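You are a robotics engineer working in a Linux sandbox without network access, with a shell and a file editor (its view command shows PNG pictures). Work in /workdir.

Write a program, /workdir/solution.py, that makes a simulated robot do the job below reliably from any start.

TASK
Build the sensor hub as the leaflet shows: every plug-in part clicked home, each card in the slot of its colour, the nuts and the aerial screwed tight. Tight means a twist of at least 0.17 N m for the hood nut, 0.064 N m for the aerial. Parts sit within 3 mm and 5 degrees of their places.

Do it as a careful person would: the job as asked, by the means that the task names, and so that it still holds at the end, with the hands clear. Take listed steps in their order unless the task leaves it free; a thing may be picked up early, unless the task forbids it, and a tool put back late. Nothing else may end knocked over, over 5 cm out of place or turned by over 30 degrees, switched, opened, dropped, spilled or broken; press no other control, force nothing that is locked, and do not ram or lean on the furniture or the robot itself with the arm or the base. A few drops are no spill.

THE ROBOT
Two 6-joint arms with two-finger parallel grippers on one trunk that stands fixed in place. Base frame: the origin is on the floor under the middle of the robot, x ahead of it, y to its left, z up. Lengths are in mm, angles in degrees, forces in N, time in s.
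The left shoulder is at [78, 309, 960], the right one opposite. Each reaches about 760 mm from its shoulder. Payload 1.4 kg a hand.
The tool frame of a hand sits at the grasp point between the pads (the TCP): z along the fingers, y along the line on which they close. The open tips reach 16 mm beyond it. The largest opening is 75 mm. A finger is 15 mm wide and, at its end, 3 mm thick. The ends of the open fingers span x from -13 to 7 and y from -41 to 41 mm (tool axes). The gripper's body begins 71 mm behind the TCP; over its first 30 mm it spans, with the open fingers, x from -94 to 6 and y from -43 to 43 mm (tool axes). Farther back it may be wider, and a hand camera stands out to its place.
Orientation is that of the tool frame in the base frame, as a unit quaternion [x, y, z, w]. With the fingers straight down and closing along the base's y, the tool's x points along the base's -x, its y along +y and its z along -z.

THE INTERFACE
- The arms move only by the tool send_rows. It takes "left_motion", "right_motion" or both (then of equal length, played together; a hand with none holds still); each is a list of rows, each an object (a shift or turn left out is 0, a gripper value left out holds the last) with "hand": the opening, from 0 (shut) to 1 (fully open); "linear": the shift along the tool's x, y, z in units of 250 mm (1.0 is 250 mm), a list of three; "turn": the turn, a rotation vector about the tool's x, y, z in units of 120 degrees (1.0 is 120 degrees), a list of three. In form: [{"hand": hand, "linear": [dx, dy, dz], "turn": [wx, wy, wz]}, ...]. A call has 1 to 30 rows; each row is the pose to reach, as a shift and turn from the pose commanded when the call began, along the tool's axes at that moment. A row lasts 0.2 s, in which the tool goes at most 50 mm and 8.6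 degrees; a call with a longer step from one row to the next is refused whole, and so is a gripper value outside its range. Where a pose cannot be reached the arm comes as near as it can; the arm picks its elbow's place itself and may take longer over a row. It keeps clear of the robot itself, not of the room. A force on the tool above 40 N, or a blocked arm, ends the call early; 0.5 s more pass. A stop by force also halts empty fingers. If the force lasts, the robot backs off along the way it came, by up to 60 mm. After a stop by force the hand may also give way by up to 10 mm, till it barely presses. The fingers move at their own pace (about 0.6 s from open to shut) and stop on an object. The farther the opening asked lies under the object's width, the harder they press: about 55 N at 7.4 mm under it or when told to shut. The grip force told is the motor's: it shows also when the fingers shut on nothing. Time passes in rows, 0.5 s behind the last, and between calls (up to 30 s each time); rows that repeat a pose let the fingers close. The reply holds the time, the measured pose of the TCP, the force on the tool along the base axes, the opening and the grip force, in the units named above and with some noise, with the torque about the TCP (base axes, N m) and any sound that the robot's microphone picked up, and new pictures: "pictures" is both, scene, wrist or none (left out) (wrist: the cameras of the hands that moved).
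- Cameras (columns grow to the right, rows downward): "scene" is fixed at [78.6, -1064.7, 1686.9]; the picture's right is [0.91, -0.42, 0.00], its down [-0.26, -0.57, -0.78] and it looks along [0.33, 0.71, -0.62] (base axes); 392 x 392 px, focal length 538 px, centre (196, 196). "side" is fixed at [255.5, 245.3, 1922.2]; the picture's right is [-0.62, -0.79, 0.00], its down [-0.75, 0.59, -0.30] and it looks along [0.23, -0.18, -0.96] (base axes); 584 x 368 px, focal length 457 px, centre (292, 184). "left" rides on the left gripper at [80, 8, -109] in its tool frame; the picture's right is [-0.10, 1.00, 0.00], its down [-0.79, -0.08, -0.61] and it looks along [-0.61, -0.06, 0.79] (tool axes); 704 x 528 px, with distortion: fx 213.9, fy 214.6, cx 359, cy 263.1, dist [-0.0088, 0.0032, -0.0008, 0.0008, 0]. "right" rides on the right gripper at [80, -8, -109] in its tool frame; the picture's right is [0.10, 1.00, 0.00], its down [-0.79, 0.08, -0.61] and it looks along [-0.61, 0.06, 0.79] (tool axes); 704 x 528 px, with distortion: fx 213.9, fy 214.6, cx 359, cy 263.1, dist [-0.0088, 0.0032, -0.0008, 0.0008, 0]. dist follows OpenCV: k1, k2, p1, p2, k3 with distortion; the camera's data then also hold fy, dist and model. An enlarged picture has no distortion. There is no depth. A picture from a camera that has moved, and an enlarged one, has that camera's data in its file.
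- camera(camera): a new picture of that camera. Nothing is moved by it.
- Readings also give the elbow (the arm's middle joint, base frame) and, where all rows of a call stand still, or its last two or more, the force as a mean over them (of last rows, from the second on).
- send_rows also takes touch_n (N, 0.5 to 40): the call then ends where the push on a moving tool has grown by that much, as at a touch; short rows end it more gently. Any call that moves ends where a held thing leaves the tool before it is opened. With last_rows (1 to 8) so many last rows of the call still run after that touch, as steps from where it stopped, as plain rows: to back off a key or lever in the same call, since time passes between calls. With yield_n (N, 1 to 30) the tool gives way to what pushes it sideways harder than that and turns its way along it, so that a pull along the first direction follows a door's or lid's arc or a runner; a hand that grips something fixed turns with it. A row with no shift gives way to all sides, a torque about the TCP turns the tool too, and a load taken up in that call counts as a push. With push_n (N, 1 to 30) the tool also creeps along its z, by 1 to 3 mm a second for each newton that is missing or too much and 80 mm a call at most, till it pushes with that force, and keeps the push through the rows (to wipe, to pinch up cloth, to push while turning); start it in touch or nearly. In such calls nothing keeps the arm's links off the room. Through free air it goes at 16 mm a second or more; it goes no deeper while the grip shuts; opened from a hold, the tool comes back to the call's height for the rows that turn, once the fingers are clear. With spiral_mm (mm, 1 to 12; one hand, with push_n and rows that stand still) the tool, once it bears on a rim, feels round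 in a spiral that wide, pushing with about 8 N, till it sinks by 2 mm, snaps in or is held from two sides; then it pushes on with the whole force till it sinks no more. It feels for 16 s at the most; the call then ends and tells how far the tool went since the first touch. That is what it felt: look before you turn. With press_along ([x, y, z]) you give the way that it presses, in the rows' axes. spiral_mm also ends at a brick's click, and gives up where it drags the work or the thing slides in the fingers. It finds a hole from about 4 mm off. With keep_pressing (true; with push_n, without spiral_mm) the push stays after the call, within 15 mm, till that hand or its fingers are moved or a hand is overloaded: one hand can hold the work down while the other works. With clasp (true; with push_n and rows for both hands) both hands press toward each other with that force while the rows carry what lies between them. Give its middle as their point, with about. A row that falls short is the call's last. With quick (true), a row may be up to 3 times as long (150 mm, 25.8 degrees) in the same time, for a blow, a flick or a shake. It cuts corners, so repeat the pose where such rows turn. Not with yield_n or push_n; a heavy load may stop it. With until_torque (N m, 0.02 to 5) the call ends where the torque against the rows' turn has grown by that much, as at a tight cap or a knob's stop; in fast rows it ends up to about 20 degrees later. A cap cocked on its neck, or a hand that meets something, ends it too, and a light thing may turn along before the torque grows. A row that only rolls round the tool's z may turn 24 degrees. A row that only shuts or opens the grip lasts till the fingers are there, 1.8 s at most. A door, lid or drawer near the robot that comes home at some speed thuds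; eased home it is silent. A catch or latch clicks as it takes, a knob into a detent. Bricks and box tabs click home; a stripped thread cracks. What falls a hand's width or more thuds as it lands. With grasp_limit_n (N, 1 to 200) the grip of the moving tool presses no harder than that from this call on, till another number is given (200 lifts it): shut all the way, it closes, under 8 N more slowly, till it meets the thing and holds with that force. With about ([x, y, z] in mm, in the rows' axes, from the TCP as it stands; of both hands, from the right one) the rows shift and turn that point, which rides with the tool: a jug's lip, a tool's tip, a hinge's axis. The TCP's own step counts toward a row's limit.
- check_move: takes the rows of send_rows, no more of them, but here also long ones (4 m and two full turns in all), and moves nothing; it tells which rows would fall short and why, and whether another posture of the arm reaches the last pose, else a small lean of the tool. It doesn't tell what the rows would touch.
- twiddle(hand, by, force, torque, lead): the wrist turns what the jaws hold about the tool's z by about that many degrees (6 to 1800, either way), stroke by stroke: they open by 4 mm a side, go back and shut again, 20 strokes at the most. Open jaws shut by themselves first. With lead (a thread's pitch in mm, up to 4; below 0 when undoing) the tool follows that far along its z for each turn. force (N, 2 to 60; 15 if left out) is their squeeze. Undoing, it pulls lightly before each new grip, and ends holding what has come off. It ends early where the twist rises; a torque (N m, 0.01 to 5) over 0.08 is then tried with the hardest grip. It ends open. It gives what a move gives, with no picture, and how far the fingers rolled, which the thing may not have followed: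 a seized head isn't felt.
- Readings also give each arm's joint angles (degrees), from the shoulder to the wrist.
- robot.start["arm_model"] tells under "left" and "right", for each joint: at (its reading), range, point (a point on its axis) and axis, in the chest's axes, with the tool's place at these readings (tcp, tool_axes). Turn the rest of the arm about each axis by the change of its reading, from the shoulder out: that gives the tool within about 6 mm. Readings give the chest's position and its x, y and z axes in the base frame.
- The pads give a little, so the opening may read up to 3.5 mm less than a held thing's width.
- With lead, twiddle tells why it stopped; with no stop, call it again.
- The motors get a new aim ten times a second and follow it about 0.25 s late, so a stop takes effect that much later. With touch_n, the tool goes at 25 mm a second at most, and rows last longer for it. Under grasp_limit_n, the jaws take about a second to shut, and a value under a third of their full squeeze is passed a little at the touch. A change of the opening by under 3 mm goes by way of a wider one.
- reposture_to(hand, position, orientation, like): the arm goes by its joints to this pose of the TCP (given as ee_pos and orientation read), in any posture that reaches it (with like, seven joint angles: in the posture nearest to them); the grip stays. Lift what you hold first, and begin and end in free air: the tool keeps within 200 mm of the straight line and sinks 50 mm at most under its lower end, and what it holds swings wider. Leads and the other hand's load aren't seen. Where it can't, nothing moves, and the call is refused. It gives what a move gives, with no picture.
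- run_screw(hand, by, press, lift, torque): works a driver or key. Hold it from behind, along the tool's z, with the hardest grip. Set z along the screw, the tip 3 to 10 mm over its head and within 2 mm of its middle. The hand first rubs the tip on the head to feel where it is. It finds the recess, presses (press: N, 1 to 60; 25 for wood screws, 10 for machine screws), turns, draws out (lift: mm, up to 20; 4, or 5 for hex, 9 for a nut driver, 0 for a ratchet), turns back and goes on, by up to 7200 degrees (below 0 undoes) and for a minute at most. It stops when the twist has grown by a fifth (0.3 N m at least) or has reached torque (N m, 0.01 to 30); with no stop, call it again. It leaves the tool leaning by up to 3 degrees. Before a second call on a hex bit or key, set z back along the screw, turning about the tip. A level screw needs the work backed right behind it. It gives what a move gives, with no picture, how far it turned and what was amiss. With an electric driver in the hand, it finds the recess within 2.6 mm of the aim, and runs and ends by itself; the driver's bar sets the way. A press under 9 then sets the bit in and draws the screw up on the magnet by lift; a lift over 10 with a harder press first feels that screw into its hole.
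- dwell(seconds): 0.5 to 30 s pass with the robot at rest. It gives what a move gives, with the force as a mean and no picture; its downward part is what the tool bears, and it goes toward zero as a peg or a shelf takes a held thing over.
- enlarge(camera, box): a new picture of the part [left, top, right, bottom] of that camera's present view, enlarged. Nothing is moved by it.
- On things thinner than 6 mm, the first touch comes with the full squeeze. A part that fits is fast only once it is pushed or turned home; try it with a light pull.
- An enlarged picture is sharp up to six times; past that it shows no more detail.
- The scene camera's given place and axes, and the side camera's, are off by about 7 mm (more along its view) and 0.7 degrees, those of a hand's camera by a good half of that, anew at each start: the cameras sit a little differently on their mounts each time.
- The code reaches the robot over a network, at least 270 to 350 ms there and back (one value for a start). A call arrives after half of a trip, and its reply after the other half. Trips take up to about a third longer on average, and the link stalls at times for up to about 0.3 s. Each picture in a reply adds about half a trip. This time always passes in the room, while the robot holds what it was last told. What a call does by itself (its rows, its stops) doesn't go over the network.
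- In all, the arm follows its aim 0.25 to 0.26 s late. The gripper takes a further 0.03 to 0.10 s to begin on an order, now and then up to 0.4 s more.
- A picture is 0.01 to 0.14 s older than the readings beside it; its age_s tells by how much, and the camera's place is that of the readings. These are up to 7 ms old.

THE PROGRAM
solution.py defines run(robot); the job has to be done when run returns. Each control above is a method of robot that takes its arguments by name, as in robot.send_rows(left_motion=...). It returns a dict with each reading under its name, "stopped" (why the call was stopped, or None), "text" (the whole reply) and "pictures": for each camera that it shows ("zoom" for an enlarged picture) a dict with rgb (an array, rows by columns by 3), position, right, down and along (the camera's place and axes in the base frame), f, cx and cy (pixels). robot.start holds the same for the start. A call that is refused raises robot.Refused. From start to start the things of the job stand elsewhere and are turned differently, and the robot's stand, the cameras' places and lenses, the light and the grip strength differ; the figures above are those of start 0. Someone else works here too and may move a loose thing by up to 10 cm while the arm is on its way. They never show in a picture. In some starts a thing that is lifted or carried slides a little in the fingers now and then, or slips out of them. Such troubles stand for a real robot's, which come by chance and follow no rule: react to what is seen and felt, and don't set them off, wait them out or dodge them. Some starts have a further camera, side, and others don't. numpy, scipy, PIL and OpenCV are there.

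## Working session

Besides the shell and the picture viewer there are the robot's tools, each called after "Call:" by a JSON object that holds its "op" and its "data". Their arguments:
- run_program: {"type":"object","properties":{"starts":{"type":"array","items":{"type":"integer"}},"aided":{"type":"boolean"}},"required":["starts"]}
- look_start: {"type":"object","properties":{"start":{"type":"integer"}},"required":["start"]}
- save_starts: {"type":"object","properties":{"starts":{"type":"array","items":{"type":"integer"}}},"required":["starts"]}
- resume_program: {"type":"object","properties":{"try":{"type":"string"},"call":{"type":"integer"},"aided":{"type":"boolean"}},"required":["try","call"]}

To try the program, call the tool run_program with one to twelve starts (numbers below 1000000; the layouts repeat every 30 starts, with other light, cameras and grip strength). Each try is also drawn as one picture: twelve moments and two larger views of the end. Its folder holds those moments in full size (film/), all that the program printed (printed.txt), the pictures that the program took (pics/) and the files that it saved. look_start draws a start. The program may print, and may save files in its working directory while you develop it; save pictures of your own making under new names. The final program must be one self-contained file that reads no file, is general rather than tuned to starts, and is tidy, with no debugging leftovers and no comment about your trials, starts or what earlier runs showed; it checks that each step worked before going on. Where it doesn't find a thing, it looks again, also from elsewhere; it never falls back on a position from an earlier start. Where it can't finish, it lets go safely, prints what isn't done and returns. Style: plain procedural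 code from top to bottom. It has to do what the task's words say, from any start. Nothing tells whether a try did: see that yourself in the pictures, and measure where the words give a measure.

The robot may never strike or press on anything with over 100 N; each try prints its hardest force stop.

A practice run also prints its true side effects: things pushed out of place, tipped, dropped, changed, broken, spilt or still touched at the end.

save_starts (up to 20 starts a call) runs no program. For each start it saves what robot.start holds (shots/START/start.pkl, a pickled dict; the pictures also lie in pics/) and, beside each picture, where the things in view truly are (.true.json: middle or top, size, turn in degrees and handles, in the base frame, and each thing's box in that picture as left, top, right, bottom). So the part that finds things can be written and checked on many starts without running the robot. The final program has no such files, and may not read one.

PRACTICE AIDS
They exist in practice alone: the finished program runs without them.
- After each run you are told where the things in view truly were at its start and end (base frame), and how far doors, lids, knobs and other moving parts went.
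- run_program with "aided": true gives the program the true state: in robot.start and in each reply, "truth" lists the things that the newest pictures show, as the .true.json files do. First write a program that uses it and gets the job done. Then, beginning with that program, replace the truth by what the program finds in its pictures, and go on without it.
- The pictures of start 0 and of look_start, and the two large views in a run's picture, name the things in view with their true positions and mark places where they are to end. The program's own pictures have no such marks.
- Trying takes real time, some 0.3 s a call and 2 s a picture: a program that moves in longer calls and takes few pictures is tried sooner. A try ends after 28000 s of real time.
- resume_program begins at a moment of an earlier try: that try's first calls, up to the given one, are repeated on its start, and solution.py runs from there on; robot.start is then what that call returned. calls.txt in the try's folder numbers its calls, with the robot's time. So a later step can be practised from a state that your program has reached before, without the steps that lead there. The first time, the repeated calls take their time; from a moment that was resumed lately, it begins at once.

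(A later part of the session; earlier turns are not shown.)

```bash
cd /workdir; cat src/g_look.py src/h_plan.py src/j_grasps.py
```

```text
# ---------------------------------------------------------------- looking with the hand cameras

def snap(hand, points, margin=0.0):
    """An enlarged picture from the hand's camera that shows the points, with a margin (mm) round them."""
    local = apply(inv(camera_pose(hand)), np.atleast_2d(points))
    depth = np.maximum(local[:, 2:], 30)
    pixels, room = local[:, :2] / depth * 214 + (359, 263), margin * 214 / depth
    low, high = np.maximum((pixels - room).min(0), 0), np.minimum((pixels + room).max(0), (704, 528))
    half = np.clip(((high - low) / (704, 528)).max(), 1 / 6, 1) * vec(352, 264)
    middle = np.clip((low + high) / 2, half, (704, 528) - half)
    return enlarged(hand, [*(middle - half), *(middle + half)])


def enlarged(hand, corners):
    picture = dict(call('enlarge', camera=hand, box=[float(value) for value in corners])['pictures']['zoom'])
    given = frame(picture['position'], np.stack([picture['right'], picture['down'], picture['along']], 1))
    picture.update(hand=hand, q=unchain(hand, inv(shoulder(hand)) @ given @ inv(mount(hand))), width=ARMS[hand]['width'])
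    return picture


def seen_from(picture, thing):
    if thing['hand'] == picture['hand']:
        return inv(lens(picture['hand'])) @ own_pose(thing)
    return inv(camera_pose(picture['hand'], picture['q'])) @ pose_of(thing)


def scenery(picture, thing=None):
    """The fingers and the other things in view, in the camera's frame."""
    hand = picture['hand']
    scene = [(finger_shape(picture['width']), inv(lens(hand))),
             (gripper(ARMS[OTHER[hand]]['width']), inv(camera_pose(hand, picture['q'])) @ tool_pose(OTHER[hand]))]
    scene += [(SHAPES[other['kind']], seen_from(picture, other)) for other in known(thing)]
    corners = [apply(pose, np.concatenate([body['points'] for body in shape])) for shape, pose in scene]
    size = picture['rgb'].shape[1::-1]
    return [item for item, points in zip(scene, corners) if points[:, 2].max() > 20
            and (project(picture, points).max(0) > 0).all() and (project(picture, points).min(0) < size).all()]


def measure(picture, shape, function, slots, others, least, gate, start=None):
    """Fits a shape whose pose in the camera's frame is a function of the state, and corrects the state by it."""
    guess, rates = linearised(function, slots)
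    expected = rates @ WORLD['spread'] @ rates.T
    doubt = np.sqrt(np.linalg.eigvalsh(expected[:3, :3]).max()) * picture['f'] / max(guess[2, 3], 60)
    search = min(4 * doubt + 6, 200) if start is None else 6
    pose, share, found, noise = fit(picture, shape, guess, 4 * expected + np.diag([0.25] * 6), others, search, start)
    return share >= least and correct(rates, found, noise, gate)


def register(picture, thing, least=0.55, gate=50, start=None):
    slots = [SLOTS[hand] for hand in {picture['hand'], thing['hand']} - {None}] + [thing['slots']]
    slots = np.concatenate(slots + [the('chassis')['slots']] * thing['home'])
    return measure(picture, SHAPES[thing['kind']], lambda: seen_from(picture, thing), slots, scenery(picture, thing), least, gate, start)


def observe(hand, thing, margin=10, least=0.55):
    """Takes a picture of a thing and corrects its pose. Tells whether it was seen where it should be."""
    return register(snap(hand, apply(pose_of(thing), CORNERS[thing['kind']]), margin), thing, least)


def find_fingers(hand):
    picture = snap(hand, apply(tool_pose(hand), np.array([(0, -ARMS[hand]['width'] / 2, 0), (0, ARMS[hand]['width'] / 2, 0)])), 40)
    return measure(picture, finger_shape(picture['width']), lambda: inv(lens(hand)), SLOTS[hand][21:], (), 0.4, 60)


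# ---------------------------------------------------------------- ways through free space

PARKED = {hand: shift(250, 520 * s, 1000) @ pointing(40 * s, 10) for hand, s in SIDE.items()}
GRIPPERS = {}


def gripper(opening):
    key = round(opening)
    if key not in GRIPPERS:
        GRIPPERS[key] = finger_shape(key) + WRIST
    return GRIPPERS[key]


def obstacles(*skipped):
    return np.concatenate([np.zeros((0, 3))] + [apply(pose_of(thing), SKINS[thing['kind']]) for thing in known(*skipped) if not thing['hand']])


def clearance(bodies, pose, cloud, enough=20.0):
    """How far convex bodies at a pose stay from a cloud of points and from the table, which the fingertips may touch."""
    corners = [apply(pose, body['points']) for body in bodies]
    low, high = np.min([c.min(0) for c in corners], 0), np.max([c.max(0) for c in corners], 0)
    gap = min(enough, *(c[:, 2].min() - TABLE + 3 * (body['points'][0, 2] > 0) for c, body in zip(corners, bodies)))
    near = cloud[cloud[:, 2] > low[2] - enough]
    near = near[((near > low - enough) & (near < high + enough)).all(1)]
    for body, points in zip(bodies, corners):
        close = near[((near > points.min(0) - gap) & (near < points.max(0) + gap)).all(1)]
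        if len(close):
            gap = min(gap, (apply(inv(pose), close) @ body['planes'][:, :3].T + body['planes'][:, 3]).max(1).min())
    return gap


def load_of(hand):
    """The gripper's bodies and the box round what it holds."""
    thing, bodies = ARMS[hand]['held'], gripper(ARMS[hand]['width'])
    if thing is None:
        return bodies
    corners = CORNERS[thing['kind']]
    return bodies + [solid(apply(own_pose(thing), box(*zip(corners.min(0), corners.max(0)), 'black')['points']), 'black')]


def limited(q):
    return np.clip(q, LOWEST + 1, HIGHEST - 1)


def route(hand, goal):
    """A path of joint readings to a tool pose: up, over everything in the way, and down."""
    start, bodies, cloud = tool_pose(hand), load_of(hand), np.concatenate([obstacles(), arm_points(OTHER[hand])])
    far = norm(twist(inv(start) @ goal) * (1, 1, 1, 2, 2, 2)) > 90
    needed = min(15, clearance(bodies, start, cloud) - 1, clearance(bodies, goal, cloud) - 1)
    points, best = np.concatenate([body['points'] for body in bodies]), None
    for height in range(int(TABLE), 1061, 30):
        up, down = ([limited(joints_for(hand, shift(0, 0, z - pose[2, 3]) @ pose))
                     for z in np.linspace(pose[2, 3], max(height, pose[2, 3]), int(max(0, height - pose[2, 3]) / 45 + 1.99))]
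                    for pose in (start, goal))
        across = [tool_pose(hand, q) for q in np.linspace(up[-1], down[-1], int(np.abs(up[-1] - down[-1]).max() / 3) + 3)]
        gap = min(apply(pose, points)[:, 2].min() for pose in across) - TABLE - 45 if far else 20
        if gap > 0:
            gap = min(clearance(bodies, pose, cloud) for pose in across) - (15 if far else needed)
        if best is None or gap > best[0]:
            best = gap, up[1:] + down[::-1]
        if gap >= 0:
            break
    return best[1]


def edge_points(bodies):
    return np.concatenate([np.linspace(body['points'][a], body['points'][b], 7) for body in bodies for a, b, _, _ in body['edges']])


def arm_points(hand, q=None):
    """Points over an arm's gripper and along its links, now or at the joint readings q."""
    q = ARMS[hand]['q'] if q is None else q
    elbow = apply(shoulder(hand) @ turn(0, 0, -SIDE[hand] * q[0]) @ shift(20, 0, 0) @ turn(0, q[1], 0), vec(0, 0, 264))
    links = np.linspace(elbow, apply(tool_pose(hand, q), vec(-80, 0, -166)), 12)
    links = (links[:, None] + 35 * np.vstack([np.eye(3), -np.eye(3)])).reshape(-1, 3)
    return np.concatenate([links, apply(tool_pose(hand, q), edge_points(load_of(hand)))])


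def park(hand):
    if norm(tool_pose(hand)[:3, 3] - PARKED[hand][:3, 3]) > 40:
        travel(hand, PARKED[hand], alone=False)


def travel(hand, goal, opening=None, alone=True):
    """Goes to a pose through free air. Unless both hands are to work together, the other one makes way first."""
    if alone:
        park(OTHER[hand])
    return not follow({hand: route(hand, goal)}, opening=opening)['stopped']


def viewpoint(hand, target, distance, steep=45, heading=None):
    """A tool pose from which the hand's camera sees a point past its own fingers and the other arm."""
    outward = np.degrees(np.arctan2(*(target - shoulder(hand)[:3, 3])[1::-1]))
    options, other = [], arm_points(OTHER[hand])
    for yaw, tilt, far in itertools.product(outward + np.arange(-90, 91, 15), range(-20, 51, 10), distance * vec(1, 1.25, 1.6, 2.2)):
        aim = pointing(yaw, tilt)
        pose = shift(*target) @ aim @ inv(shift(*lens(hand)[:3, 3] + far * vec(-0.31, 0, 0.95)))
        q = joints_for(hand, pose)
        if leeway(q) > 3:
            options.append((far / distance * 2 + abs(tilt + 18 - steep) / 30 + abs(wrap(yaw - (outward if heading is None else heading))) / 60, pose))
    cloud = obstacles()
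    for _, pose in sorted(options, key=first):
        sight = np.linspace((pose @ lens(hand))[:3, 3], target, 30)[:-int(1500 / distance)]
        if (clearance(load_of(hand), pose, cloud, 25) > 20 and clearance(load_of(hand), pose, other, 50) > 45
                and np.linalg.norm(sight[:, None] - other, axis=2).min() > 15):
            return pose
    return None


# ---------------------------------------------------------------- choosing grasps

# The block that the fingers pinch: its middle, length and width, its foot and top, and how low the fingertips go on it.
HOLDS = {'relay': (0, 0, 15, 28, 0, 27, 13), 'fuse': (0, 0, 26, 10, 0, 18, 10), 'flex': (0, 0, 24, 12, 0, 12, 6.8),
         'terminal': (0, 0, 22, 14, 0, 18, 10), 'board': (-3, 8, 22, 39, 0, 24.4, 6), 'hood': (0, 0, 53, 15.5, 65.5, 80.5, 68),
         'nut': (0, 0, 24, 24, 0, 11.5, 3), 'aerial': (0, 0, 15, 15, 0, 28, 7), **{colour: (0, 0, 12, 32, 34, 44, 35) for colour in CARDS}}
TILTS = (-35, -24, -12, 0, 10, 20, 28, 36, 44, 51, 56, 61, 67)
SCREWED = ('nut', 'aerial')
STAGING = 3.0
MARGIN = 7.0
OPEN_GRIPPER = edge_points(gripper(75))
# The leaflet's steps: the kind of part, the thing it goes on, and its place on that thing.
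JOBS = [{'kind': kind, 'base': base, 'pose': shift(*place), 'done': False} for kind, base, place in [
    ('board', 'chassis', (0, 0, PLATE + 10.6)),
    *[(kind, 'board', (x, y, 0)) for kind in CARDS + ('relay', 'fuse') for x, y in PLACES[kind]],
    ('hood', 'chassis', (0, 24, PLATE)),
    *[('nut', 'hood', (x, 0, 65.5)) for x, _ in POSTS],
    *[(kind, 'board', (x, y, 0)) for kind in ('flex', 'terminal') for x, y in PLACES[kind]],
    ('aerial', 'hood', (75, 0, 68))]]


def on_chassis(job):
    """The drawn place of a job's part on the chassis."""
    return job['pose'] if job['base'] == 'chassis' else on_chassis(next(base for base in JOBS if base['kind'] == job['base'])) @ job['pose']


def pinch(x, y, low, heading, tilt):
    """The tool's pose with the fingertips over a point and their lowest corner at a height."""
    corner = 6.5 * np.clip(tilt / 40, -1, 1)
    rise = (6.5 - abs(corner)) * abs(np.sin(np.radians(tilt)))
    return shift(x, y, low + rise) @ pointing(heading, tilt) @ shift(0.5 - corner, 0, -16)


def grasp(use, pose, width, tilt, cost=0.0, family=None):
    """A way to hold a thing: what it serves for, the tool's pose in the thing's frame, the width pinched, and a cost."""
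    return {'use': use, 'pose': pose, 'width': width, 'cost': cost + (tilt / 36) ** 2 + 0.5 * (tilt < 0), 'family': family}


def fitting_grasps(kind):
    """The grasps with which a part can be put in its place."""
    x, y, length, width, _, _, low = HOLDS[kind]
    tilts = (0, 4, 8, 12) if kind in SCREWED else TILTS[1:] if kind in BIG else TILTS[1:-3]
    return [grasp('fit', pinch(x, y, low, heading, tilt), length if heading % 180 else width, tilt,
                  tilt * (kind in SCREWED), (heading % SYMMETRY.get(kind, 360), tilt))
            for heading in range(0, 360, 20 if kind in SCREWED else 90) for tilt in tilts]


def edge_grasps(kind):
    """The grasps across a lying card's side edges, which leave its grip block free for the other hand."""
    return [grasp('give', inv(rest) @ pinch(*apply(rest, vec(0, 0, 23))[:2], TABLE + 0.5, heading, tilt), 56, tilt)
            for rest in resting_poses(kind)[1:3] for heading in (0, 180) for tilt in TILTS[1:-4]]


def carrying_grasps(kind, pose, step):
    """The grasps from above on a thing in any pose. A rough one is askew, and turns the thing as it closes."""
    x, y, length, width, foot, top, low = HOLDS[kind]
    block = apply(pose, box(span(x, length), span(y, width), (foot, top), 'black')['points'])
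    middle, level = apply(pose, vec(x, y, 0.4 * foot + 0.6 * top)), pose[:3, np.argmin(np.abs(pose[2, :3]) + (0.1, 0, 0.2))]
    low = max(TABLE + 1.5, block[:, 2].max() - (4.5 if kind in CARDS else max(top - low, 9)))
    grasps = []
    for angle, tilt in itertools.product(range(0, 360, step), TILTS):
        tool = pinch(*middle[:2], low, np.degrees(np.arctan2(level[1], level[0])) + angle, tilt)
        if kind in SCREWED and lean_of(pose) < 45:
            grasps.append(grasp('rough', inv(pose) @ tool, width, tilt))
        elif (across := np.ptp(block @ tool[:3, 1])) < 62:
            grasps.append(grasp('rough' if angle % 90 else 'carry', inv(pose) @ tool, across, tilt, 0.5 + 4 * (angle % 90 > 0)))
    return grasps


def reach_cost(hand, poses):
    """What it costs to have the tool at poses: more near the joints' limits and with the arm stretched or folded."""
    q = joints_for(hand, poses)
    spare, elbow = leeway(q), q[..., 2]
    return np.where(spare > 2.5, (np.maximum(0, 12 - spare) / 8) ** 2 + (np.maximum(0, np.abs(elbow - 105) - 40) / 30) ** 2, np.inf)


def crowding(opening, pose, cloud, roomy=4.0):
    gap = clearance(gripper(min(opening, 75)), pose, cloud, roomy)
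    return 2.5 * (1 - gap / roomy) ** 2 if gap > 0 else np.inf


def fitting_costs(job, grasps):
    """For each hand and grasp, the cost of finishing a job with it, once the chassis is where it is to go."""
    hub = WORLD.get('goal', pose_of(the('chassis')))
    there = [other for other in JOBS if other['done']] + list(itertools.takewhile(lambda other: other is not job, JOBS))
    cloud = apply(hub, np.concatenate([SKINS['chassis']] + [apply(on_chassis(other), SKINS[other['kind']])
                                                            for other in JOBS if any(other is each for each in there)]))
    if 'goal' not in WORLD:
        cloud = np.concatenate([cloud, obstacles(*[thing for thing in THINGS if thing['home'] or thing['kind'] in ('chassis', job['kind'])])])
    costs = np.full((2, len(grasps)), np.inf)
    for i, each in enumerate(grasps):
        tool = hub @ on_chassis(job) @ each['pose']
        reach = vec(*[reach_cost(hand, tool) for hand in HANDS])
        if each['use'] == 'fit' and reach.min() < np.inf:
            alike = [other['family'] == each['family'] for other in grasps]
            costs[:, alike] = np.minimum(costs[:, alike], (reach + each['cost'] + crowding(each['width'] + 4, tool, cloud, 2.5))[:, None])
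    for i, each in enumerate(grasps):
        if each['use'] == 'give':
            for h in (0, 1):
                takers = [j for j in np.argsort(costs[1 - h]) if grasps[j]['use'] == 'fit' and costs[1 - h, j] < np.inf][:4]
                costs[h, i] = min([costs[1 - h, j] + meeting_cost(each['pose'], grasps[j]) for j in takers], default=np.inf)
    return costs


def meeting_cost(giver, taker):
    """How near two grippers come when both are on a card."""
    lifted = shift(0, 0, 2 * TABLE)
    return crowding(taker['width'] + 16, lifted @ taker['pose'], apply(lifted @ giver, OPEN_GRIPPER), 14)


def picking_costs(thing, grasps):
    """For each hand and grasp, the cost of taking a thing from where it is. Notes how far the fingers should open."""
    pose, cloud = pose_of(thing), obstacles()
    costs = np.array([reach_cost(hand, pose @ np.array([each['pose'] for each in grasps])) for hand in HANDS])
    for i, each in enumerate(grasps):
        tool = pose @ each['pose']
        if costs[:, i].min() < np.inf:
            cost, each['opening'] = np.inf, 75
            for spare in (16, 11, 7):
                if cost > (16 - spare) / 7 and abs(tool[2, 1]) < 0.6:
                    cost, each['opening'] = min((cost, each['opening']), (
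                        crowding(each['width'] + spare, tool, cloud, 3) + (16 - spare) / 7, each['width'] + spare))
            costs[:, i] += cost + each['cost']
            for hand, failed in thing['failed']:
                costs[HANDS.index(hand), i] += 2 * (norm(rotvec(inv(failed) @ each['pose'])) < 15)
    return costs


def movable_for(thing):
    """The small things that could be cleared away to make room for a large one that is still to be picked up."""
    return [other for other in known() if thing['kind'] in BIG and not thing['hand'] and not other['home'] and other['kind'] not in BIG + ('aerial',)]


def spots_for(thing, rests):
    """Poses in which a thing could be put down with room round it, which rest each is, and their costs."""
    kind, movable = thing['kind'], movable_for(thing)
    taken = footprints([corners_of(other) for other in known(thing, *movable) if not other['hand']] + WORLD['kept'])
    room, parts = distance_from(taken | ~WORLD['bench']), np.array([place_of(other) for other in movable]).reshape(-1, 3)
    radii = vec(*[norm(np.ptp(corners_of(other), axis=0)[:2]) / 2 for other in movable])
    low, high = CORNERS[kind].min(0), CORNERS[kind].max(0)
    lattice = np.array(list(itertools.product(*[np.linspace(a, b, int((b - a) / 25) + 2) for a, b in zip(low, high)])))
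    places = GRID[25:125:4, 55:345:4].reshape(-1, 3) * (1, 1, 0)
    places = places[room[cells_of(places)] > 15]
    spots, numbers, costs = [], [], []
    for (number, rest), yaw in itertools.product(enumerate(rests), range(0, 360, 15)):
        turned = turn(0, 0, yaw) @ rest
        gap = room[cells_of(places[:, None] + apply(turned, lattice))].min(1)
        here, gap = places[gap > 8], gap[gap > 8]
        local = apply(inv(turned), parts - here[:, None])
        covered = (np.maximum(low - local, local - high)[..., :2].max(2) < radii + 8).sum(1)
        spots.append(turned + np.pad(here[..., None], ((0, 0), (0, 1), (3, 0))))
        numbers.append(np.full(len(here), number))
        costs.append((np.maximum(0, (25 if kind in BIG else 40) - gap) / 20) ** 2 + covered
                     + np.linalg.norm((here - place_of(thing))[:, :2], axis=1) / 600)
    spots, numbers, costs = map(np.concatenate, (spots, numbers, costs))
    chosen = np.argsort(costs + 3 * np.random.default_rng(len(thing['failed'])).random(len(costs)))[:2000]
    return spots[chosen], numbers[chosen], costs[chosen]


def plan(thing, job, must_move=False):
    """The cheapest way to get a thing to where a job needs it, putting it down up to twice for a new grasp.

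    Gives the cost and the first step: a hand, a grasp, and the pose in which to put the thing down, or None."""
    kind, pose = thing['kind'], pose_of(thing)
    grasps = fitting_grasps(kind) + (edge_grasps(kind) if kind in CARDS else [])
    last, now = fitting_costs(job, grasps), picking_costs(thing, grasps)
    h, i = np.unravel_index(np.argmin(now + last), now.shape)
    direct = np.inf if must_move else now[h, i] + last[h, i], HANDS[h], grasps[i], None
    if direct[0] < STAGING + 2 * last.min() + 0.5:
        return direct
    fallen = kind not in CARDS and lean_of(pose) > 45
    rests = resting_poses(kind)[1:3] if kind in CARDS else resting_poses(kind)[:5 if fallen else 1]
    others = carrying_grasps(kind, pose, 15)
    costs = picking_costs(thing, others)
    best = np.argsort(costs.min(0))[:60 if fallen else 24]
    later = [each for rest in rests[1:] if fallen for each in carrying_grasps(kind, rest, 90) if each['cost'] > 1.5]
    grasps += [others[i] for i in best] + later
    now = np.hstack([now, costs[:, best], np.full((2, len(later)), np.inf)])
    last = np.hstack([last, np.full((2, len(grasps) - last.shape[1]), np.inf)])
    return min(direct, plan_by_table(thing, rests, grasps, now, last), key=first)


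def plan_by_table(thing, rests, grasps, now, last):
    spots, numbers, price = spots_for(thing, rests)
    if not len(spots):
        return np.inf, None, None, None
    tools, own = np.array([each['pose'] for each in grasps]), vec(*[each['cost'] for each in grasps])
    there, cloud, checked = np.full((len(spots), 2, len(grasps)), np.inf, np.float32), obstacles(thing, *movable_for(thing)), set()
    for (number, rest), (i, each) in itertools.product(enumerate(rests), enumerate(grasps)):
        if abs((rest @ tools[i])[2, 1]) < 0.2 and (cost := crowding(each['width'] + 10, rest @ tools[i], cloud[:0], 3)) < np.inf:
            for h, hand in enumerate(HANDS):
                there[numbers == number, h, i] = cost + reach_cost(hand, spots[numbers == number] @ tools[i])
    for _ in range(80):
        held = last
        for _ in range(2):
            onward = (there + own + held).reshape(len(spots), -1)
            via = there + (onward.min(1) + price + STAGING)[:, None, None]
            held = np.minimum(last, via.min(0))
        total = now + via.min(0)
        h, i = np.unravel_index(np.argmin(total), total.shape)
        spot = np.argmin(via[:, h, i])
        fresh = {(spot, i), (spot, np.argmin(onward[spot]) % len(grasps))} - checked
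        if np.isinf(total[h, i]) or not fresh:
            return total[h, i], HANDS[h], grasps[i], spots[spot]
        for _, j in fresh:
            cost = crowding(grasps[j]['width'] + 14, spots[spot] @ tools[j] @ shift(0, 0, -3), cloud, 6)
            there[spot, :, j] += cost * (cost > 0.3)
            price[np.linalg.norm((spots - spots[spot])[:, :2, 3], axis=1) < 40] += 0.3 * (cost > 1)
        checked |= fresh
    return np.inf, None, None, None
```

```bash
cd /workdir; cat src/k_handle.py src/l_drag.py
```

```text
# ---------------------------------------------------------------- picking up and putting down

def raised(pose, height):
    return shift(0, 0, height) @ pose


def holding(hand):
    """Whether the fingers still have their thing between them. If not, it counts as lost."""
    arm = ARMS[hand]
    if arm['held'] is not None and arm['width'] < min(3, arm['gripped'] / 2):
        lose(arm['held'])
    return arm['held'] is not None


def see_held(picture, thing):
    """Corrects the pose of a held thing by a picture, also if it has slid in the fingers."""
    if register(picture, thing, 0.55, 20):
        return True
    slid = np.kron(np.eye(2), inv(own_pose(thing))[:3, :3]) * ((5, 0.5, 5, 1, 8, 1) if thing['kind'] not in BIG else (3, 0.5, 3, 0.5, 4, 0.5))
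    WORLD['spread'][np.ix_(thing['slots'], thing['slots'])] += slid @ slid.T
    return register(picture, thing, 0.55, 40)


def close_on(hand, thing, hold):
    """Shuts the fingers on a thing. Tells whether they stopped at its width."""
    grip(hand, 0)
    width = ARMS[hand]['width']
    if not (width > 5 if hold['use'] == 'rough' else abs(width + 1 - hold['width']) < 3.5):
        return False
    off = twist(inv(tool_pose(hand)) @ pose_of(thing) @ hold['pose']) * (1, 0, 1, 0, 1, 0)
    set_pose(thing, tool_pose(hand) @ from_twist(off) @ inv(hold['pose']), np.zeros(6), hand)
    slack = np.kron(np.eye(2), hold['pose'][:3, :3]) * (1, 0.4, 1, 0.7, 1.5, 0.7) * (2 if thing['kind'] in CARDS else 1)
    lever = np.eye(6)
    lever[:3, 3:] = np.cross(apply(hold['pose'], vec(0, 0, 12)), np.radians(np.eye(3))).T
    WORLD['spread'][np.ix_(thing['slots'], thing['slots'])] = lever @ slack @ slack.T @ lever.T
    ARMS[hand].update(held=thing, gripped=width, hold=hold)
    return True


def let_go(hand, spare):
    """Opens the fingers by that much and lifts them off the thing."""
    arm, thing = ARMS[hand], ARMS[hand]['held']
    set_pose(thing, pose_of(thing), (2, 2, 2, 2, 2, 3))
    grip(hand, max(arm['width'], arm['hold']['width']) + spare)
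    arm.update(held=None, sag=np.zeros(6))
    slide(hand, raised(tool_pose(hand), 45))


def pick(hand, thing, hold):
    """Takes a thing with a grasp, unless it turns out to lie differently. Tells whether it is in the hand."""
    def tool(height):
        return raised(pose_of(thing) @ hold['pose'], height)
    planned = tool(0)
    travel(hand, tool(55), hold['opening'])
    if not confirm(hand, thing):
        discover(hand)
        return False
    if norm(twist(inv(planned) @ tool(0)) * (1, 1, 1, 2, 2, 2)) > 30:
        return False
    thing['failed'].append((hand, hold['pose']))
    settle(hand, tool(20), 2, 2)
    if not observe(hand, thing) and not confirm(hand, thing):
        return False
    settle(hand, tool(0), 1.2, 3)
    if hold['use'] == 'give':
        bear(hand, tool(0), tool(0)[:3, 3], 1, 3)
    if not close_on(hand, thing, hold):
        grip(hand, hold['opening'])
        loosen(thing, looseness(thing['kind']))
    slide(hand, raised(tool_pose(hand), 40))
    if holding(hand):
        thing['failed'].pop()
    return ARMS[hand]['held'] is not None


def put_down(hand, spot):
    """Sets the held thing down on the bench in a pose, and looks where it stands then."""
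    thing, rough = ARMS[hand]['held'], ARMS[hand]['hold']['use'] == 'rough'

    def tool(height):
        return raised(spot @ inv(own_pose(thing)), height)
    travel(hand, tool(30))
    if holding(hand):
        if not rough:
            see_held(snap(hand, corners_of(thing), 15), thing)
        settle(hand, tool(8), 3, 1)
        bear(hand, tool(-2), spot[:3, 3], 1.5, 5, 1)
    if holding(hand):
        let_go(hand, 12)
        set_pose(thing, upright(*place_of(thing)[:2], 0, yaw_of(pose_of(thing) @ inv(spot))) @ shift(*-apply(spot, MIDDLES[thing['kind']])[:2], 0)
                 @ spot, looseness(thing['kind']))
        if rough or not confirm(hand, thing):
            thing['found'] = False
            discover(hand)


def meeting_place(giver, takers):
    """Where in the air the other hand can best take the held card, and with which of the grasps (with their costs)."""
    taker, held, side = OTHER[giver], inv(own_pose(ARMS[giver]['held'])), SIDE[giver]
    turns = np.array([pointing(side * yaw, tilt) @ turn(0, 0, roll) for yaw in (-30, 0, 30, 60, 90)
                      for tilt in range(0, 91, 15) for roll in range(-120, 121, 20)])
    tools = np.concatenate([shift(x, side * y, 940) @ turns for x in (340, 400, 460) for y in (0, 80)])
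    options, cloud = [], obstacles()
    for cost, hold in takers:
        giving = tools @ inv(hold['pose']) @ held
        apart = side * ((giving - tools) @ vec(-40, 0, -166, 1))[:, 1]
        costs = (cost + meeting_cost(held, hold) + reach_cost(giver, giving) + reach_cost(taker, tools) + reach_cost(taker, tools @ shift(0, 0, -50))
                 + np.maximum(0, 200 - apart) / 60 + (tools[:, 2, 2] + giving[:, 2, 2] + 2) ** 2)
        options += [(costs[i], giving[i], tools[i], hold) for i in np.argsort(costs)[:12] if costs[i] < np.inf]
    for _, giving, taking, hold in sorted(options, key=first):
        if (min(clearance(gripper(75), pose, cloud) for pose in (giving, taking)) >= 20
                and clearance(WRIST, taking, arm_points(giver, joints_for(giver, giving))) > 10):
            return giving, hold
    return None, None


def hand_over(giver, job):
    """Passes a card that is held by its edges to the other hand, which takes its grip block."""
    taker, card, holds = OTHER[giver], ARMS[giver]['held'], fitting_grasps(job['kind'])
    see_held(snap(giver, corners_of(card), 15), card)
    costs = fitting_costs(job, holds)[HANDS.index(taker)]
    giving, hold = meeting_place(giver, [(costs[i], holds[i]) for i in np.argsort(costs)[:8] if costs[i] < np.inf])
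    if giving is None:
        return False

    def tool(back):
        return pose_of(card) @ hold['pose'] @ shift(0, 0, -back)
    travel(giver, giving)
    if holding(giver):
        see_held(snap(giver, corners_of(card), 15), card)
        travel(taker, tool(60), hold['width'] + 16, alone=False)
    for back in (22, 0):
        if not (holding(giver) and see_held(snap(taker, corners_of(card), 25), card)):
            return False
        settle(taker, tool(back), 2 if back else 1, 3)
    if not close_on(taker, card, hold):
        grip(taker, hold['width'] + 16)
        slide(taker, tool_pose(taker) @ shift(0, 0, -60))
        return False
    ARMS[giver]['held'] = None
    grip(giver, 75)
    slide(giver, tool_pose(giver) @ shift(0, 0, -70))
    return holding(taker)


def set_aside(hand):
    """Puts whatever the hand holds down on a free spot."""
    if holding(hand):
        thing, cloud = ARMS[hand]['held'], obstacles()
        spots, numbers, costs = spots_for(thing, resting_poses(thing['kind'])[:3 if thing['kind'] in CARDS else 5])
        tools = spots @ inv(own_pose(thing))
        costs += reach_cost(hand, tools) + 10 * (tools[:, 2, 2] + 1) + 5 * ((numbers == 0) == (thing['kind'] in CARDS))
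        for i in np.argsort(costs)[:100]:
            if costs[i] < np.inf and crowding(ARMS[hand]['width'] + 12, raised(tools[i], 2), cloud) < np.inf:
                return put_down(hand, spots[i])
        thing['failed'].append((hand, inv(own_pose(thing))))
        if len(spots):
            put_down(hand, spots[np.argmin(costs)])


def lying_in(outlines, thing):
    """The loose things, besides one, that lie in or beside an area."""
    near = distance_from(footprints(outlines)) < MARGIN
    return [other for other in known(thing, the('chassis')) if not other['home'] and (near & footprints([corners_of(other)])).any()]


def shift_to(spot, hand, thing, hold):
    """Moves a thing to a spot on the bench. A large one first gets room made for it."""
    if thing['kind'] in BIG:
        clear_area([apply(spot, CORNERS[thing['kind']])], thing)
    if thing['found'] and not lying_in([apply(spot, CORNERS[thing['kind']])], thing) and pick(hand, thing, hold):
        put_down(hand, spot)


def clear_area(outlines, owner):
    """Moves the parts out of an area that a thing needs, to where they can be taken for their jobs later."""
    kept = WORLD['kept']
    WORLD['kept'] = kept + [points + MARGIN * unit(points - points.mean(0)) for points in outlines]
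    for _ in range(24):
        for thing in sorted(lying_in(outlines, owner), key=lambda thing: (len(thing['failed']), thing['kind'] not in BIG)):
            jobs = [job for job in JOBS if job['kind'] == thing['kind']]
            cost, hand, hold, spot = plan(thing, jobs[len(jobs) // 2], must_move=True)
            if np.isfinite(cost):
                shift_to(spot, hand, thing, hold)
                break
        else:
            break
    WORLD['kept'] = kept


def fetch(job):
    """Gets a part for a job into a hand, held so that it can go into its place. Gives that hand, or None."""
    for _ in range(10):
        if not search(job['kind']):
            return None
        plans = []
        for thing in sorted((thing for thing in known() if thing['kind'] == job['kind'] and not thing['home']),
                            key=lambda thing: len(thing['failed'])):
            plans.append((*plan(thing, job), thing))
        cost, hand, hold, spot, thing = min(plans, key=first)
        if np.isinf(cost):
            lose(thing)
        elif spot is not None:
            shift_to(spot, hand, thing, hold)
        elif pick(hand, thing, hold):
            if hold['use'] == 'fit':
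                return hand
            if hand_over(hand, job):
                return OTHER[hand]
            thing['failed'].append((hand, hold['pose']))
            set_aside(hand)
    return None


# ---------------------------------------------------------------- drawing the chassis into reach

SOLE = np.array([(x, y, 0.0) for x in (-150, 150) for y in (-80, 80)])
LEAD = vec(40, 40, 0, 0, 0, 15)


def hub_cost(x, y, yaw):
    """How badly the hands reach the screws, and the sockets from the front, with the chassis at a place."""
    hub = upright(x, y, TABLE, yaw)
    screws = apply(hub, np.array([on_chassis(job)[:3, 3] for job in JOBS if job['kind'] in SCREWED]))
    reach = np.min([np.linalg.norm((screws - shoulder(hand)[:3, 3])[:, :2], axis=1) for hand in HANDS], 0)
    return ((np.maximum(0, reach - 435) / 22) ** 2).sum() + (wrap(yaw + 90) / 20) ** 2 + (y / 150) ** 2 + (max(0, 410 - x) / 30) ** 2


def way_between(*stops):
    """Poses of the chassis, a short step apart, through stops (x, y, yaw)."""
    places = [place for a, b in zip(stops, stops[1:]) for place in np.linspace(a, b, int(norm((b - a) * (1, 1, 2.5)) / 15) + 2)[1:]]
    return [upright(x, y, TABLE, yaw) for x, y, yaw in places]


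def swept(way):
    return [apply(pose, SOLE) for pose in way]


def chassis_way():
    """The best way for the chassis to a place where all work on it is in reach, with few parts to clear from it."""
    pose = pose_of(the('chassis'))
    start = vec(*pose[:2, 3], yaw_of(pose))
    fixed = ~WORLD['bench'] & ~footprints([apply(pose, SOLE)])
    outlines = [(8 if thing['kind'] in RAISED else 4 if thing['kind'] == 'hood' else 0.3,
                 np.nonzero(distance_from(footprints([corners_of(thing)])) < MARGIN + 2)) for thing in known(the('chassis'))]

    def trouble(way):
        area = footprints(swept(way))
        return (area & fixed).sum() / 12 + sum(price for price, cells in outlines if area[cells].any())
    goals = sorted((hub_cost(*goal), goal) for goal in itertools.product(range(380, 541, 8), range(-200, 201, 20), range(-130, -49, 10)))
    goals = sorted((cost + trouble([upright(x, y, TABLE, yaw)]), cost, (x, y, yaw)) for cost, (x, y, yaw) in goals[:1500])
    best = hub_cost(*start) - 1.5, []
    for least, cost, (x, y, yaw) in goals[:60]:
        for angle in [angle for angle in wrap(yaw - start[2]) + vec(-360, 0, 360) if abs(angle) < 230 and least < best[0]]:
            goal = vec(x, y, start[2] + angle)
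            for early in ((1, 1, 1), (1, 0, 0), (0, 1, 0), (1, 1, 0), (1, 0, 1), (0, 0, 1)):
                way = way_between(start, np.where(early, goal, start), goal)
                best = min(best, (cost + trouble(way) + len(way) / 25, way), key=first)
    return best[1]


def post_holds(way):
    """For each hand a grasp on one of the chassis's posts, and how many steps of the way both can follow."""
    options, cloud, way = [], obstacles(the('chassis')), np.array([pose_of(the('chassis'))] + way)
    way = way[np.maximum.accumulate([abs(yaw_of(inv(way[0]) @ pose)) for pose in way]) < 55]
    posts = sorted(POSTS, key=lambda post: -apply(way[len(way) // 2], vec(*post, 0))[1])
    for hand, post in zip(HANDS, posts):
        ranked = []
        for heading, tilt in itertools.product(range(0, 360, 15), range(0, 49, 8)):
            hold = pinch(*post, PLATE + 35, heading, tilt)
            costs = np.maximum.accumulate(reach_cost(hand, way @ hold))
            steps = int(np.isfinite(costs).sum())
            ranked.append((costs[steps - 1] + (tilt / 30) ** 2 - 10 * steps, steps, hold))
        options.append(next(((steps, hold) for _, steps, hold in sorted(ranked, key=first)
                             if steps and min(clearance(gripper(40), pose @ hold, cloud) for pose in way[:steps:2]) > 3), (0, None)))
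    return {hand: hold for hand, (_, hold) in zip(HANDS, options)}, min(steps for steps, _ in options) - 1


def drag(way):
    """Takes the chassis by its posts and slides it along as much of the way as one grasp allows."""
    chassis = the('chassis')
    holds, steps = post_holds(way)
    if steps < 1:
        return
    for hand in HANDS:
        park(hand)
    for hand in HANDS:
        planned = pose_of(chassis)
        travel(hand, raised(planned @ holds[hand], 75), 40, alone=False)
        discover(hand)
        if not (chassis['found'] and observe(hand, chassis)) or norm(twist(inv(planned) @ pose_of(chassis))) > 20 or lying_in(swept(way[:steps]), chassis):
            return
    for hand in HANDS:
        settle(hand, pose_of(chassis) @ holds[hand], 2.5, 2)
    call('send_rows', left_motion=[{'hand': 0}], right_motion=[{'hand': 0}])
    holds = {hand: inv(pose_of(chassis)) @ tool_pose(hand) for hand in HANDS}

    def dragged():
        ends = [(tool_pose(hand)[:2, 3] @ (1, 1j), holds[hand][:2, 3] @ (1, 1j)) for hand in HANDS]
        spin = (ends[0][0] - ends[1][0]) / (ends[0][1] - ends[1][1])
        middle = (ends[0][0] + ends[1][0] - spin / abs(spin) * (ends[0][1] + ends[1][1])) / 2
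        return upright(middle.real, middle.imag, TABLE, np.degrees(np.angle(spin)))
    if all(ARMS[hand]['width'] > 5 for hand in HANDS):
        lead, parts = np.eye(4), np.array_split(np.array(way[:steps]), 1 + steps // 5)
        for part in parts + [parts[-1][-1:]] * 3:
            if follow({hand: [limited(joints_for(hand, pose @ lead @ holds[hand])) for pose in part] for hand in HANDS}, 10)['stopped']:
                break
            if norm(twist(inv(dragged()) @ way[steps - 1]) * (1, 1, 1, 2, 2, 2)) < 6:
                break
            lead = from_twist(np.clip(twist(lead) + 0.8 * twist(inv(dragged()) @ part[-1]), -LEAD, LEAD))
        play({hand: paced(hand, [aim_of(hand), ARMS[hand]['q']], 10) for hand in HANDS})
        set_pose(chassis, dragged(), (8, 8, 0.3, 0.1, 0.1, 4))
    call('send_rows', left_motion=[{'hand': 0.55}], right_motion=[{'hand': 0.55}])
    follow({hand: line(hand, raised(tool_pose(hand), 75)) for hand in HANDS}, 25)
    for hand in HANDS:
        observe(hand, chassis)


def place_chassis():
    for _ in range(9):
        way = chassis_way() if search('chassis') else []
        if not way:
            break
        WORLD['goal'] = way[-1]
        clear_area(swept(way), the('chassis'))
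        drag(way)
    WORLD.pop('goal', None)
```

```bash
cd /workdir; cat src/m_build.py dev/dbg.py dev/t6.py
```

```text
# ---------------------------------------------------------------- building the hub

# How high over its place a part first meets what guides it there.
RIMS = {'board': 8, 'hood': 18, 'nut': 14, 'aerial': 9, **{kind: SOCKETS[kind][2] for kind in SOCKETS}, **{colour: 20 for colour in CARDS}}
NUDGES = [(0, 0), (0, 0), (1.3, 0), (-1.3, 0), (0, 1.3), (0, -1.3)]


def goal_of(job):
    return pose_of(the(job['base'])) @ job['pose']


def see_hub(picture, job):
    """Corrects the poses of the hub's large parts by a picture. Tells whether the one that a job builds on was seen."""
    seen = {kind: register(picture, the(kind)) for kind in BIG[::-1] if kind == 'chassis' or the(kind)['home']}
    return seen[job['base']]


def look_at_job(hands, job, thing):
    """Looks at a job's place and its part with each of the hands. Tells whether both were seen."""
    base = part = False
    for hand in hands:
        big = job['kind'] in BIG
        picture = snap(hand, corners_of(the('chassis')) if big else np.array([goal_of(job)[:3, 3], place_of(thing)]), 10 if big else 60)
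        if not (seen := see_hub(picture, job)) and hand == hands[-1] and not base:
            loosen(the('chassis'), (15, 15, 0, 0, 0, 5))
            seen = see_hub(picture, job)
        base |= seen
        part |= see_held(picture, thing) if thing['hand'] else register(picture, thing)
    return base and part


def line_up(hand, job, nudge):
    """Brings the held part to just over its place, by sight. Gives its tool pose as a function of height, and the hands that watch."""
    thing, kind, hands, cloud = ARMS[hand]['held'], job['kind'], [hand], obstacles()
    turns = [turn(0, 0, angle) for angle in range(0, 360, SYMMETRY.get(kind, 360))]
    tools = [goal_of(job) @ way @ inv(own_pose(thing)) for way in turns]
    way = turns[np.argmin([reach_cost(hand, pose) + min(9, crowding(ARMS[hand]['width'] + 4, pose, cloud, 2.5))
                           + abs(joints_for(hand, pose)[5]) / 100 for pose in tools])]

    def tool(height):
        return goal_of(job) @ shift(*nudge, height) @ way @ inv(own_pose(thing))
    loosen(the('chassis'), (0.3, 0.3, 0, 0, 0, 0.1))
    heights = (100, 55, 24, 21) if kind == 'hood' else (90, 45, 13, 11) if kind == 'board' else RIMS[kind] + vec(35, 7, 2.5)
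    if norm((tool_pose(hand) - tool(0))[:2, 3]) > 10:
        travel(hand, tool(heights[0]))
    else:
        heights = heights[-2:]
        settle(hand, tool(heights[0]), 1.5, 2)
    if kind in BIG + CARDS and holding(hand):
        target = apply(goal_of(job), vec(60 * SIDE[hand] * (kind in BIG), 0, 25))
        if (view := viewpoint(OTHER[hand], target, 260 if kind in BIG else 190, 55)) is not None:
            travel(OTHER[hand], view, 75, alone=False)
            hands.append(OTHER[hand])
    for height in heights[1:]:
        if not (holding(hand) and look_at_job(hands, job, thing)):
            return None, hands
        settle(hand, tool(height), 0.7 if height == heights[-1] else 1.5, 4 if height == heights[-1] else 2, goal_of(job)[:3, 3])
    return tool, hands


def push(hand, pose, point, forces):
    """Bears down harder and harder till the part clicks, then eases off. Tells whether it clicked."""
    base, count = joints_for(hand, pose) + ARMS[hand]['sag'], len(WORLD['heard'])
    for force in forces:
        aim = base + straining(hand, point, vec(0, 0, -force))
        if play({hand: paced(hand, [aim_of(hand), aim], 7) + [aim]})['stopped'] or 'snap' in WORLD['heard'][count:]:
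            break
    play({hand: paced(hand, [aim_of(hand), base + straining(hand, point, vec(0, 0, -3))], 18)})
    return WORLD['heard'][count:][-1:] == ['snap']


def height_over(job, thing):
    return apply(inv(goal_of(job)), pose_of(thing)[:3, 3])[2]


def make_home(job, thing):
    turned = yaw_of(inv(goal_of(job)) @ pose_of(thing))
    slack = (0.5, 0.5, 0.3, 0.1, 0.1, 0.2) if job['kind'] in BIG else (0.3, 0.3, 0.5, 1, 1, 1)
    set_pose(thing, goal_of(job) @ turn(0, 0, turned - wrap(turned, SYMMETRY.get(job['kind'], 360))), slack, home=True)
    job['done'] = True


def plug_in(hand, job):
    """Pushes the held part into its socket."""
    thing = ARMS[hand]['held']
    for nudge in NUDGES[:3]:
        tool, _ = line_up(hand, job, nudge)
        if tool is None:
            return
        bear(hand, tool(0), goal_of(job)[:3, 3], 3)
        if push(hand, tool(0), goal_of(job)[:3, 3], (16, 24, 32)):
            let_go(hand, 4)
            return make_home(job, thing)


def seat(hand, job):
    """Lowers the board over its pins or the hood over its posts."""
    thing = ARMS[hand]['held']
    for nudge in NUDGES:
        tool, hands = line_up(hand, job, nudge)
        if tool is None:
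            return
        bear(hand, tool(0), place_of(thing), 2)
        loosen(thing, (1, 1, 2, 1, 1, 1))
        if look_at_job(hands, job, thing) and np.abs(apply(inv(goal_of(job)) @ pose_of(thing), CORNERS[job['kind']]) - CORNERS[job['kind']]).max() < 3:
            let_go(hand, 12)
            return make_home(job, thing)


def screw_on(hand, job):
    thing = ARMS[hand]['held']
    tool, _ = line_up(hand, job, (0, 0))
    if tool is None:
        return
    bear(hand, tool(RIMS[job['kind']] - 5), goal_of(job)[:3, 3], 2)
    let_go(hand, 8)
    make_home(job, thing)


def do_job(job):
    for _ in range(4):
        hand = None if job['done'] else fetch(job)
        if hand is None:
            break
        (seat if job['kind'] in BIG else screw_on if job['kind'] in SCREWED else plug_in)(hand, job)
        set_aside(hand)


def prepare():
    pictures = survey(lambda: False)
    look_round([thing['kind'] for thing in THINGS if not thing['found']], lambda: len(known()) == len(THINGS))
    if search('chassis'):
        map_table(pictures)


# ---------------------------------------------------------------- DEV
import pickle, time, os, traceback, json
np.set_printoptions(precision=2, suppress=True, linewidth=220)
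DBG = {'n': 0, 'pic': 0, 'log': None, 'calls': []}
def log(*a):
    if DBG['log'] is None: DBG['log'] = open('log.txt', 'w')
    print(f"[{DBG['n']}]", *a, file=DBG['log'], flush=True)
def extra(r):
    return ' | '.join(l for l in r['text'].split('\n') if not l.startswith(('left', 'right', 'time', 'chest')) and 'of its own' not in l)
_call = call
def call(name, **kw):
    try: r = _call(name, **kw)
    except Exception as e:
        DBG['n'] += 1; log('REFUSED', name, str(e)[:200]); raise
    DBG['n'] += 1; DBG['r'] = r if 'left_ee_pos' in r else DBG.get('r')
    DBG['calls'].append((name, {k: v for k, v in kw.items() if not k.endswith('motion')}, {k: v for k, v in r.items() if k not in ('pictures', 'text')}, {h: dict(q=ARMS[h]['q'], aim=ARMS[h].get('aim')) for h in HANDS}))
    if extra(r) or r.get('stopped'): log('   >', name, r.get('stopped'), extra(r))
    return r
_enlarged = enlarged
def enlarged(hand, corners):
    p = _enlarged(hand, corners); p['n'] = DBG['n']
    cv2.imwrite(f"p{p['n']:04d}.jpg", p['rgb'][..., ::-1], [cv2.IMWRITE_JPEG_QUALITY, 96, cv2.IMWRITE_JPEG_SAMPLING_FACTOR, cv2.IMWRITE_JPEG_SAMPLING_FACTOR_444])
    pickle.dump({**{k: v for k, v in p.items() if k != 'rgb'}, 'fits': [], 'arms': {h: (ARMS[h]['q'], ARMS[h]['width']) for h in HANDS}}, open(f"p{p['n']:04d}.pkl", 'wb'))
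    return p
_fit = fit
def fit(picture, shape, guess, spread, others=(), search=12, start=None):
    r = _fit(picture, shape, guess, spread, others, search, start); DBG['fit'] = (guess, spread, others, search, r); return r
_fit.last = None
_correct = correct
def correct(rates, residual, noise, gate):
    DBG['chi'] = residual @ np.linalg.inv(rates @ WORLD['spread'] @ rates.T + noise) @ residual
    return _correct(rates, residual, noise, gate)
def kind_of(shape): return next((k for k, s in SHAPES.items() if s is shape), None)
_measure = measure
def measure(picture, shape, function, slots, others, *a, **k):
    DBG['chi'] = -1; t = time.process_time(); ok = _measure(picture, shape, function, slots, others, *a, **k)
    guess, spread, others, search, (pose, share, found, noise) = DBG['fit']
    log(f"   see p{picture.get('n')} {picture['hand'][0]} {kind_of(shape)} {'ok' if ok else 'NO'} sh {share:.2f} chi {DBG['chi']:.0f} srch {search:.0f} d", twist(inv(guess) @ pose).round(1), 'sd', np.sqrt(np.diag(noise)).round(1), f'{time.process_time() - t:.1f}s')
    name = f"p{picture.get('n', 0):04d}.pkl"
    if os.path.exists(name):
        d = pickle.load(open(name, 'rb')); d['fits'].append(dict(kind=kind_of(shape), guess=guess, spread=spread, search=search, pose=pose, share=share, ok=ok, others=[(kind_of(s), T, len(s)) for s, T in others])); pickle.dump(d, open(name, 'wb'))
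    return ok
def checkpoint(name):
    pickle.dump(({k: v for k, v in WORLD.items() if k != 'robot'}, ARMS, THINGS, DBG['n']), open(f'ck_{name}.pkl', 'wb')); pickle.dump([j['done'] for j in JOBS], open(f'jobs_{name}.pkl', 'wb')); log('CHECKPOINT', name, DBG['n'])
def restore(robot, path):
    w, a, t, DBG['n'] = pickle.load(open(path, 'rb')); WORLD.update(w, robot=robot); ARMS.update(a); THINGS[:] = t
    for j, d in zip(JOBS, pickle.load(open(path.replace('ck_', 'jobs_'), 'rb'))): j['done'] = d
_recognise = recognise
def recognise(picture, thing, poses):
    t = time.process_time(); ok = _recognise(picture, thing, poses)
    log(f"  recog p{picture.get('n')} {thing['kind']} {len(poses)} {'YES' if ok else 'no'}", *([place_of(thing).round(), round(yaw_of(pose_of(thing))), round(lean_of(pose_of(thing)))] if ok else [p[:3, 3].round() for p in poses[:1]]), f'{time.process_time() - t:.1f}s')
    name = f"p{picture.get('n', 0):04d}.pkl"; d = pickle.load(open(name, 'rb'))
    d.setdefault('recog', []).append(dict(kind=thing['kind'], poses=poses, ok=ok, camera=camera_pose(picture['hand'], picture['q']))); pickle.dump(d, open(name, 'wb'))
    return ok
def force(hand):
    r = DBG['r']; return np.array(r.get(hand + '_mean force', r[hand + '_contact_force']))
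def run(robot):
    try: main(robot)
    except Exception: log(traceback.format_exc()); print("CRASH", traceback.format_exc()[-90:])
    finally: pickle.dump(DBG['calls'], open('calls.pkl', 'wb')); checkpoint('end')
def now(): return DBG['r']['time'] if DBG.get('r') else 0
def traced(name, before=None, after=None):
    g = globals()[name]
    def f(*a, **k):
        if before: log(f't{now():.0f} {name}', before(*a, **k))
        r = g(*a, **k)
        if after: log(f't{now():.0f}   {name} ->', after(r, *a, **k))
        return r
    globals()[name] = f
def pz(P): return f'{P[:3, 3].round(1)} yaw {yaw_of(P):.1f} lean {lean_of(P):.1f}'
def rel(job, thing): return twist(inv(goal_of(job)) @ pose_of(thing)).round(1)
traced('pick', lambda h, t, g: f"{h} {t['kind']} {g['use']} w{g['width']:.0f} open{g['opening']:.0f} tilt{180 - lean_of(pose_of(t) @ g['pose']):.0f} at {pz(pose_of(t))} q{joints_for(h, pose_of(t) @ g['pose']).round()}", lambda r, h, t, g: f"{r} width {ARMS[h]['width']}")
traced('put_down', lambda h, s: f"{h} {pz(s)}")
traced('close_on', None, lambda r, h, t, g: f"{r} width {ARMS[h]['width']} of {g['width']:.1f}")
traced('hand_over', lambda h, j: h, lambda r, *a: r)
traced('confirm', None, lambda r, h, t: f"{t['kind']} {r}")
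traced('lose', lambda t: f"{t['kind']} {place_of(t).round()}")
traced('drag', lambda w: f"{pz(pose_of(the('chassis')))} to {pz(w[-1])}", lambda r, w: pz(pose_of(the('chassis'))))
traced('line_up', lambda h, j, n: f"{h} {j['kind']} {n} goal {pz(goal_of(j))}", lambda r, h, j, n: f"{r[0] is not None} {rel(j, ARMS[h]['held']) if ARMS[h]['held'] else ''} q{ARMS[h]['q'].round()}")
traced('settle', None, lambda r, h, p, w=.6, t=4, point=None: f"{r} {vec(*miss_of(h, p, p[:3, 3] if point is None else point)).round(1)} F{force(h).round()}")
traced('bear', None, lambda r, h, p, point, *a: f"{vec(*miss_of(h, p, point)).round(1)} F{force(h).round()}")
traced('push', None, lambda r, h, p, point, *a: f"{r} {vec(*miss_of(h, p, point)).round(1)}")
traced('do_job', lambda j: f"===== {j['kind']} {j['pose'][:2, 3]}", lambda r, j: f"{j['kind']} DONE={j['done']} cpu {time.process_time():.0f}")
traced('set_aside', lambda h: ARMS[h]['held'] and ARMS[h]['held']['kind'])
traced('viewpoint', None, lambda r, *a, **k: r is not None)
def start_no(): return int(os.getcwd().split('start')[-1].split('_')[0])
def do_jobs(kinds=None):
    for i, job in enumerate(JOBS):
        if not job['done'] and (kinds is None or job['kind'] in kinds):
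            do_job(job); checkpoint(f'j{i:02d}')
    for hand in HANDS: park(hand)
    print('t', round(now()), 'cpu', round(time.process_time()), 'not:', *[j['kind'] for j in JOBS if not j['done'] and (kinds is None or j['kind'] in kinds)])
_play = play
def play(rows, *a, **k):
    r = _play(rows, *a, **k)
    if DBG.get('pushing'):
        h = DBG['pushing']; log('      pushed F', force(h).round(), 'z', tool_pose(h)[2, 3].round(1), 'w', ARMS[h]['width'])
    return r
_push = push
def push(hand, *a):
    DBG['pushing'] = hand; r = _push(hand, *a); DBG['pushing'] = None; return r
def screw_on(hand, job):
    thing, kind, n = ARMS[hand]['held'], job['kind'], start_no()
    tool, hands = line_up(hand, job, (0, 0))
    if tool is None:
        return
    point = goal_of(job)[:3, 3]
    if (view := viewpoint(OTHER[hand], point + (0, 0, 10), 190, 25)) is not None:
        travel(OTHER[hand], view, 75, alone=False); hands.append(OTHER[hand])
    def look(tag):
        for h in hands:
            p = snap(h, point + (0, 0, 15), 45)
        log(tag, 'held est', rel(job, thing), 'F', force(hand).round(), 'T', DBG['r'][hand + '_wrist_torque'], 'w', ARMS[hand]['width'], 'q', ARMS[hand]['q'].round(1))
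    look('over')
    bear(hand, tool(RIMS[kind] - 9), point, 2)
    look('borne'); checkpoint(f'screw{DBG["n"]}')
    play({hand: [joints_for(hand, tool(height_over(job, thing) - 2)) + ARMS[hand]['sag']] * 3})
    look('eased')
    for i in range(6):
        r = call('twiddle', hand=hand, by=720 if i == 0 else 1440, force=(15, 8)[n % 2], torque={'nut': 0.25, 'aerial': 0.1}[kind], lead=(1.0, 1.5)[n // 2 % 2])
        look(f'twiddled{i}')
        if re.search('twist|tight|torque', extra(r)) and 'no stop' not in extra(r): break
    ARMS[hand]['synced'] = False
    let_go(hand, 8)
    make_home(job, thing)
    look('left')
def main(robot):
    begin(robot); log(os.getcwd()); prepare(); checkpoint('survey'); n = start_no()
    place_chassis(); checkpoint('placed')
    do_jobs(('hood', 'nut', 'aerial') if n < 60 else ('board',) + CARDS if n < 90 else ('board',) + tuple(SOCKETS))
```

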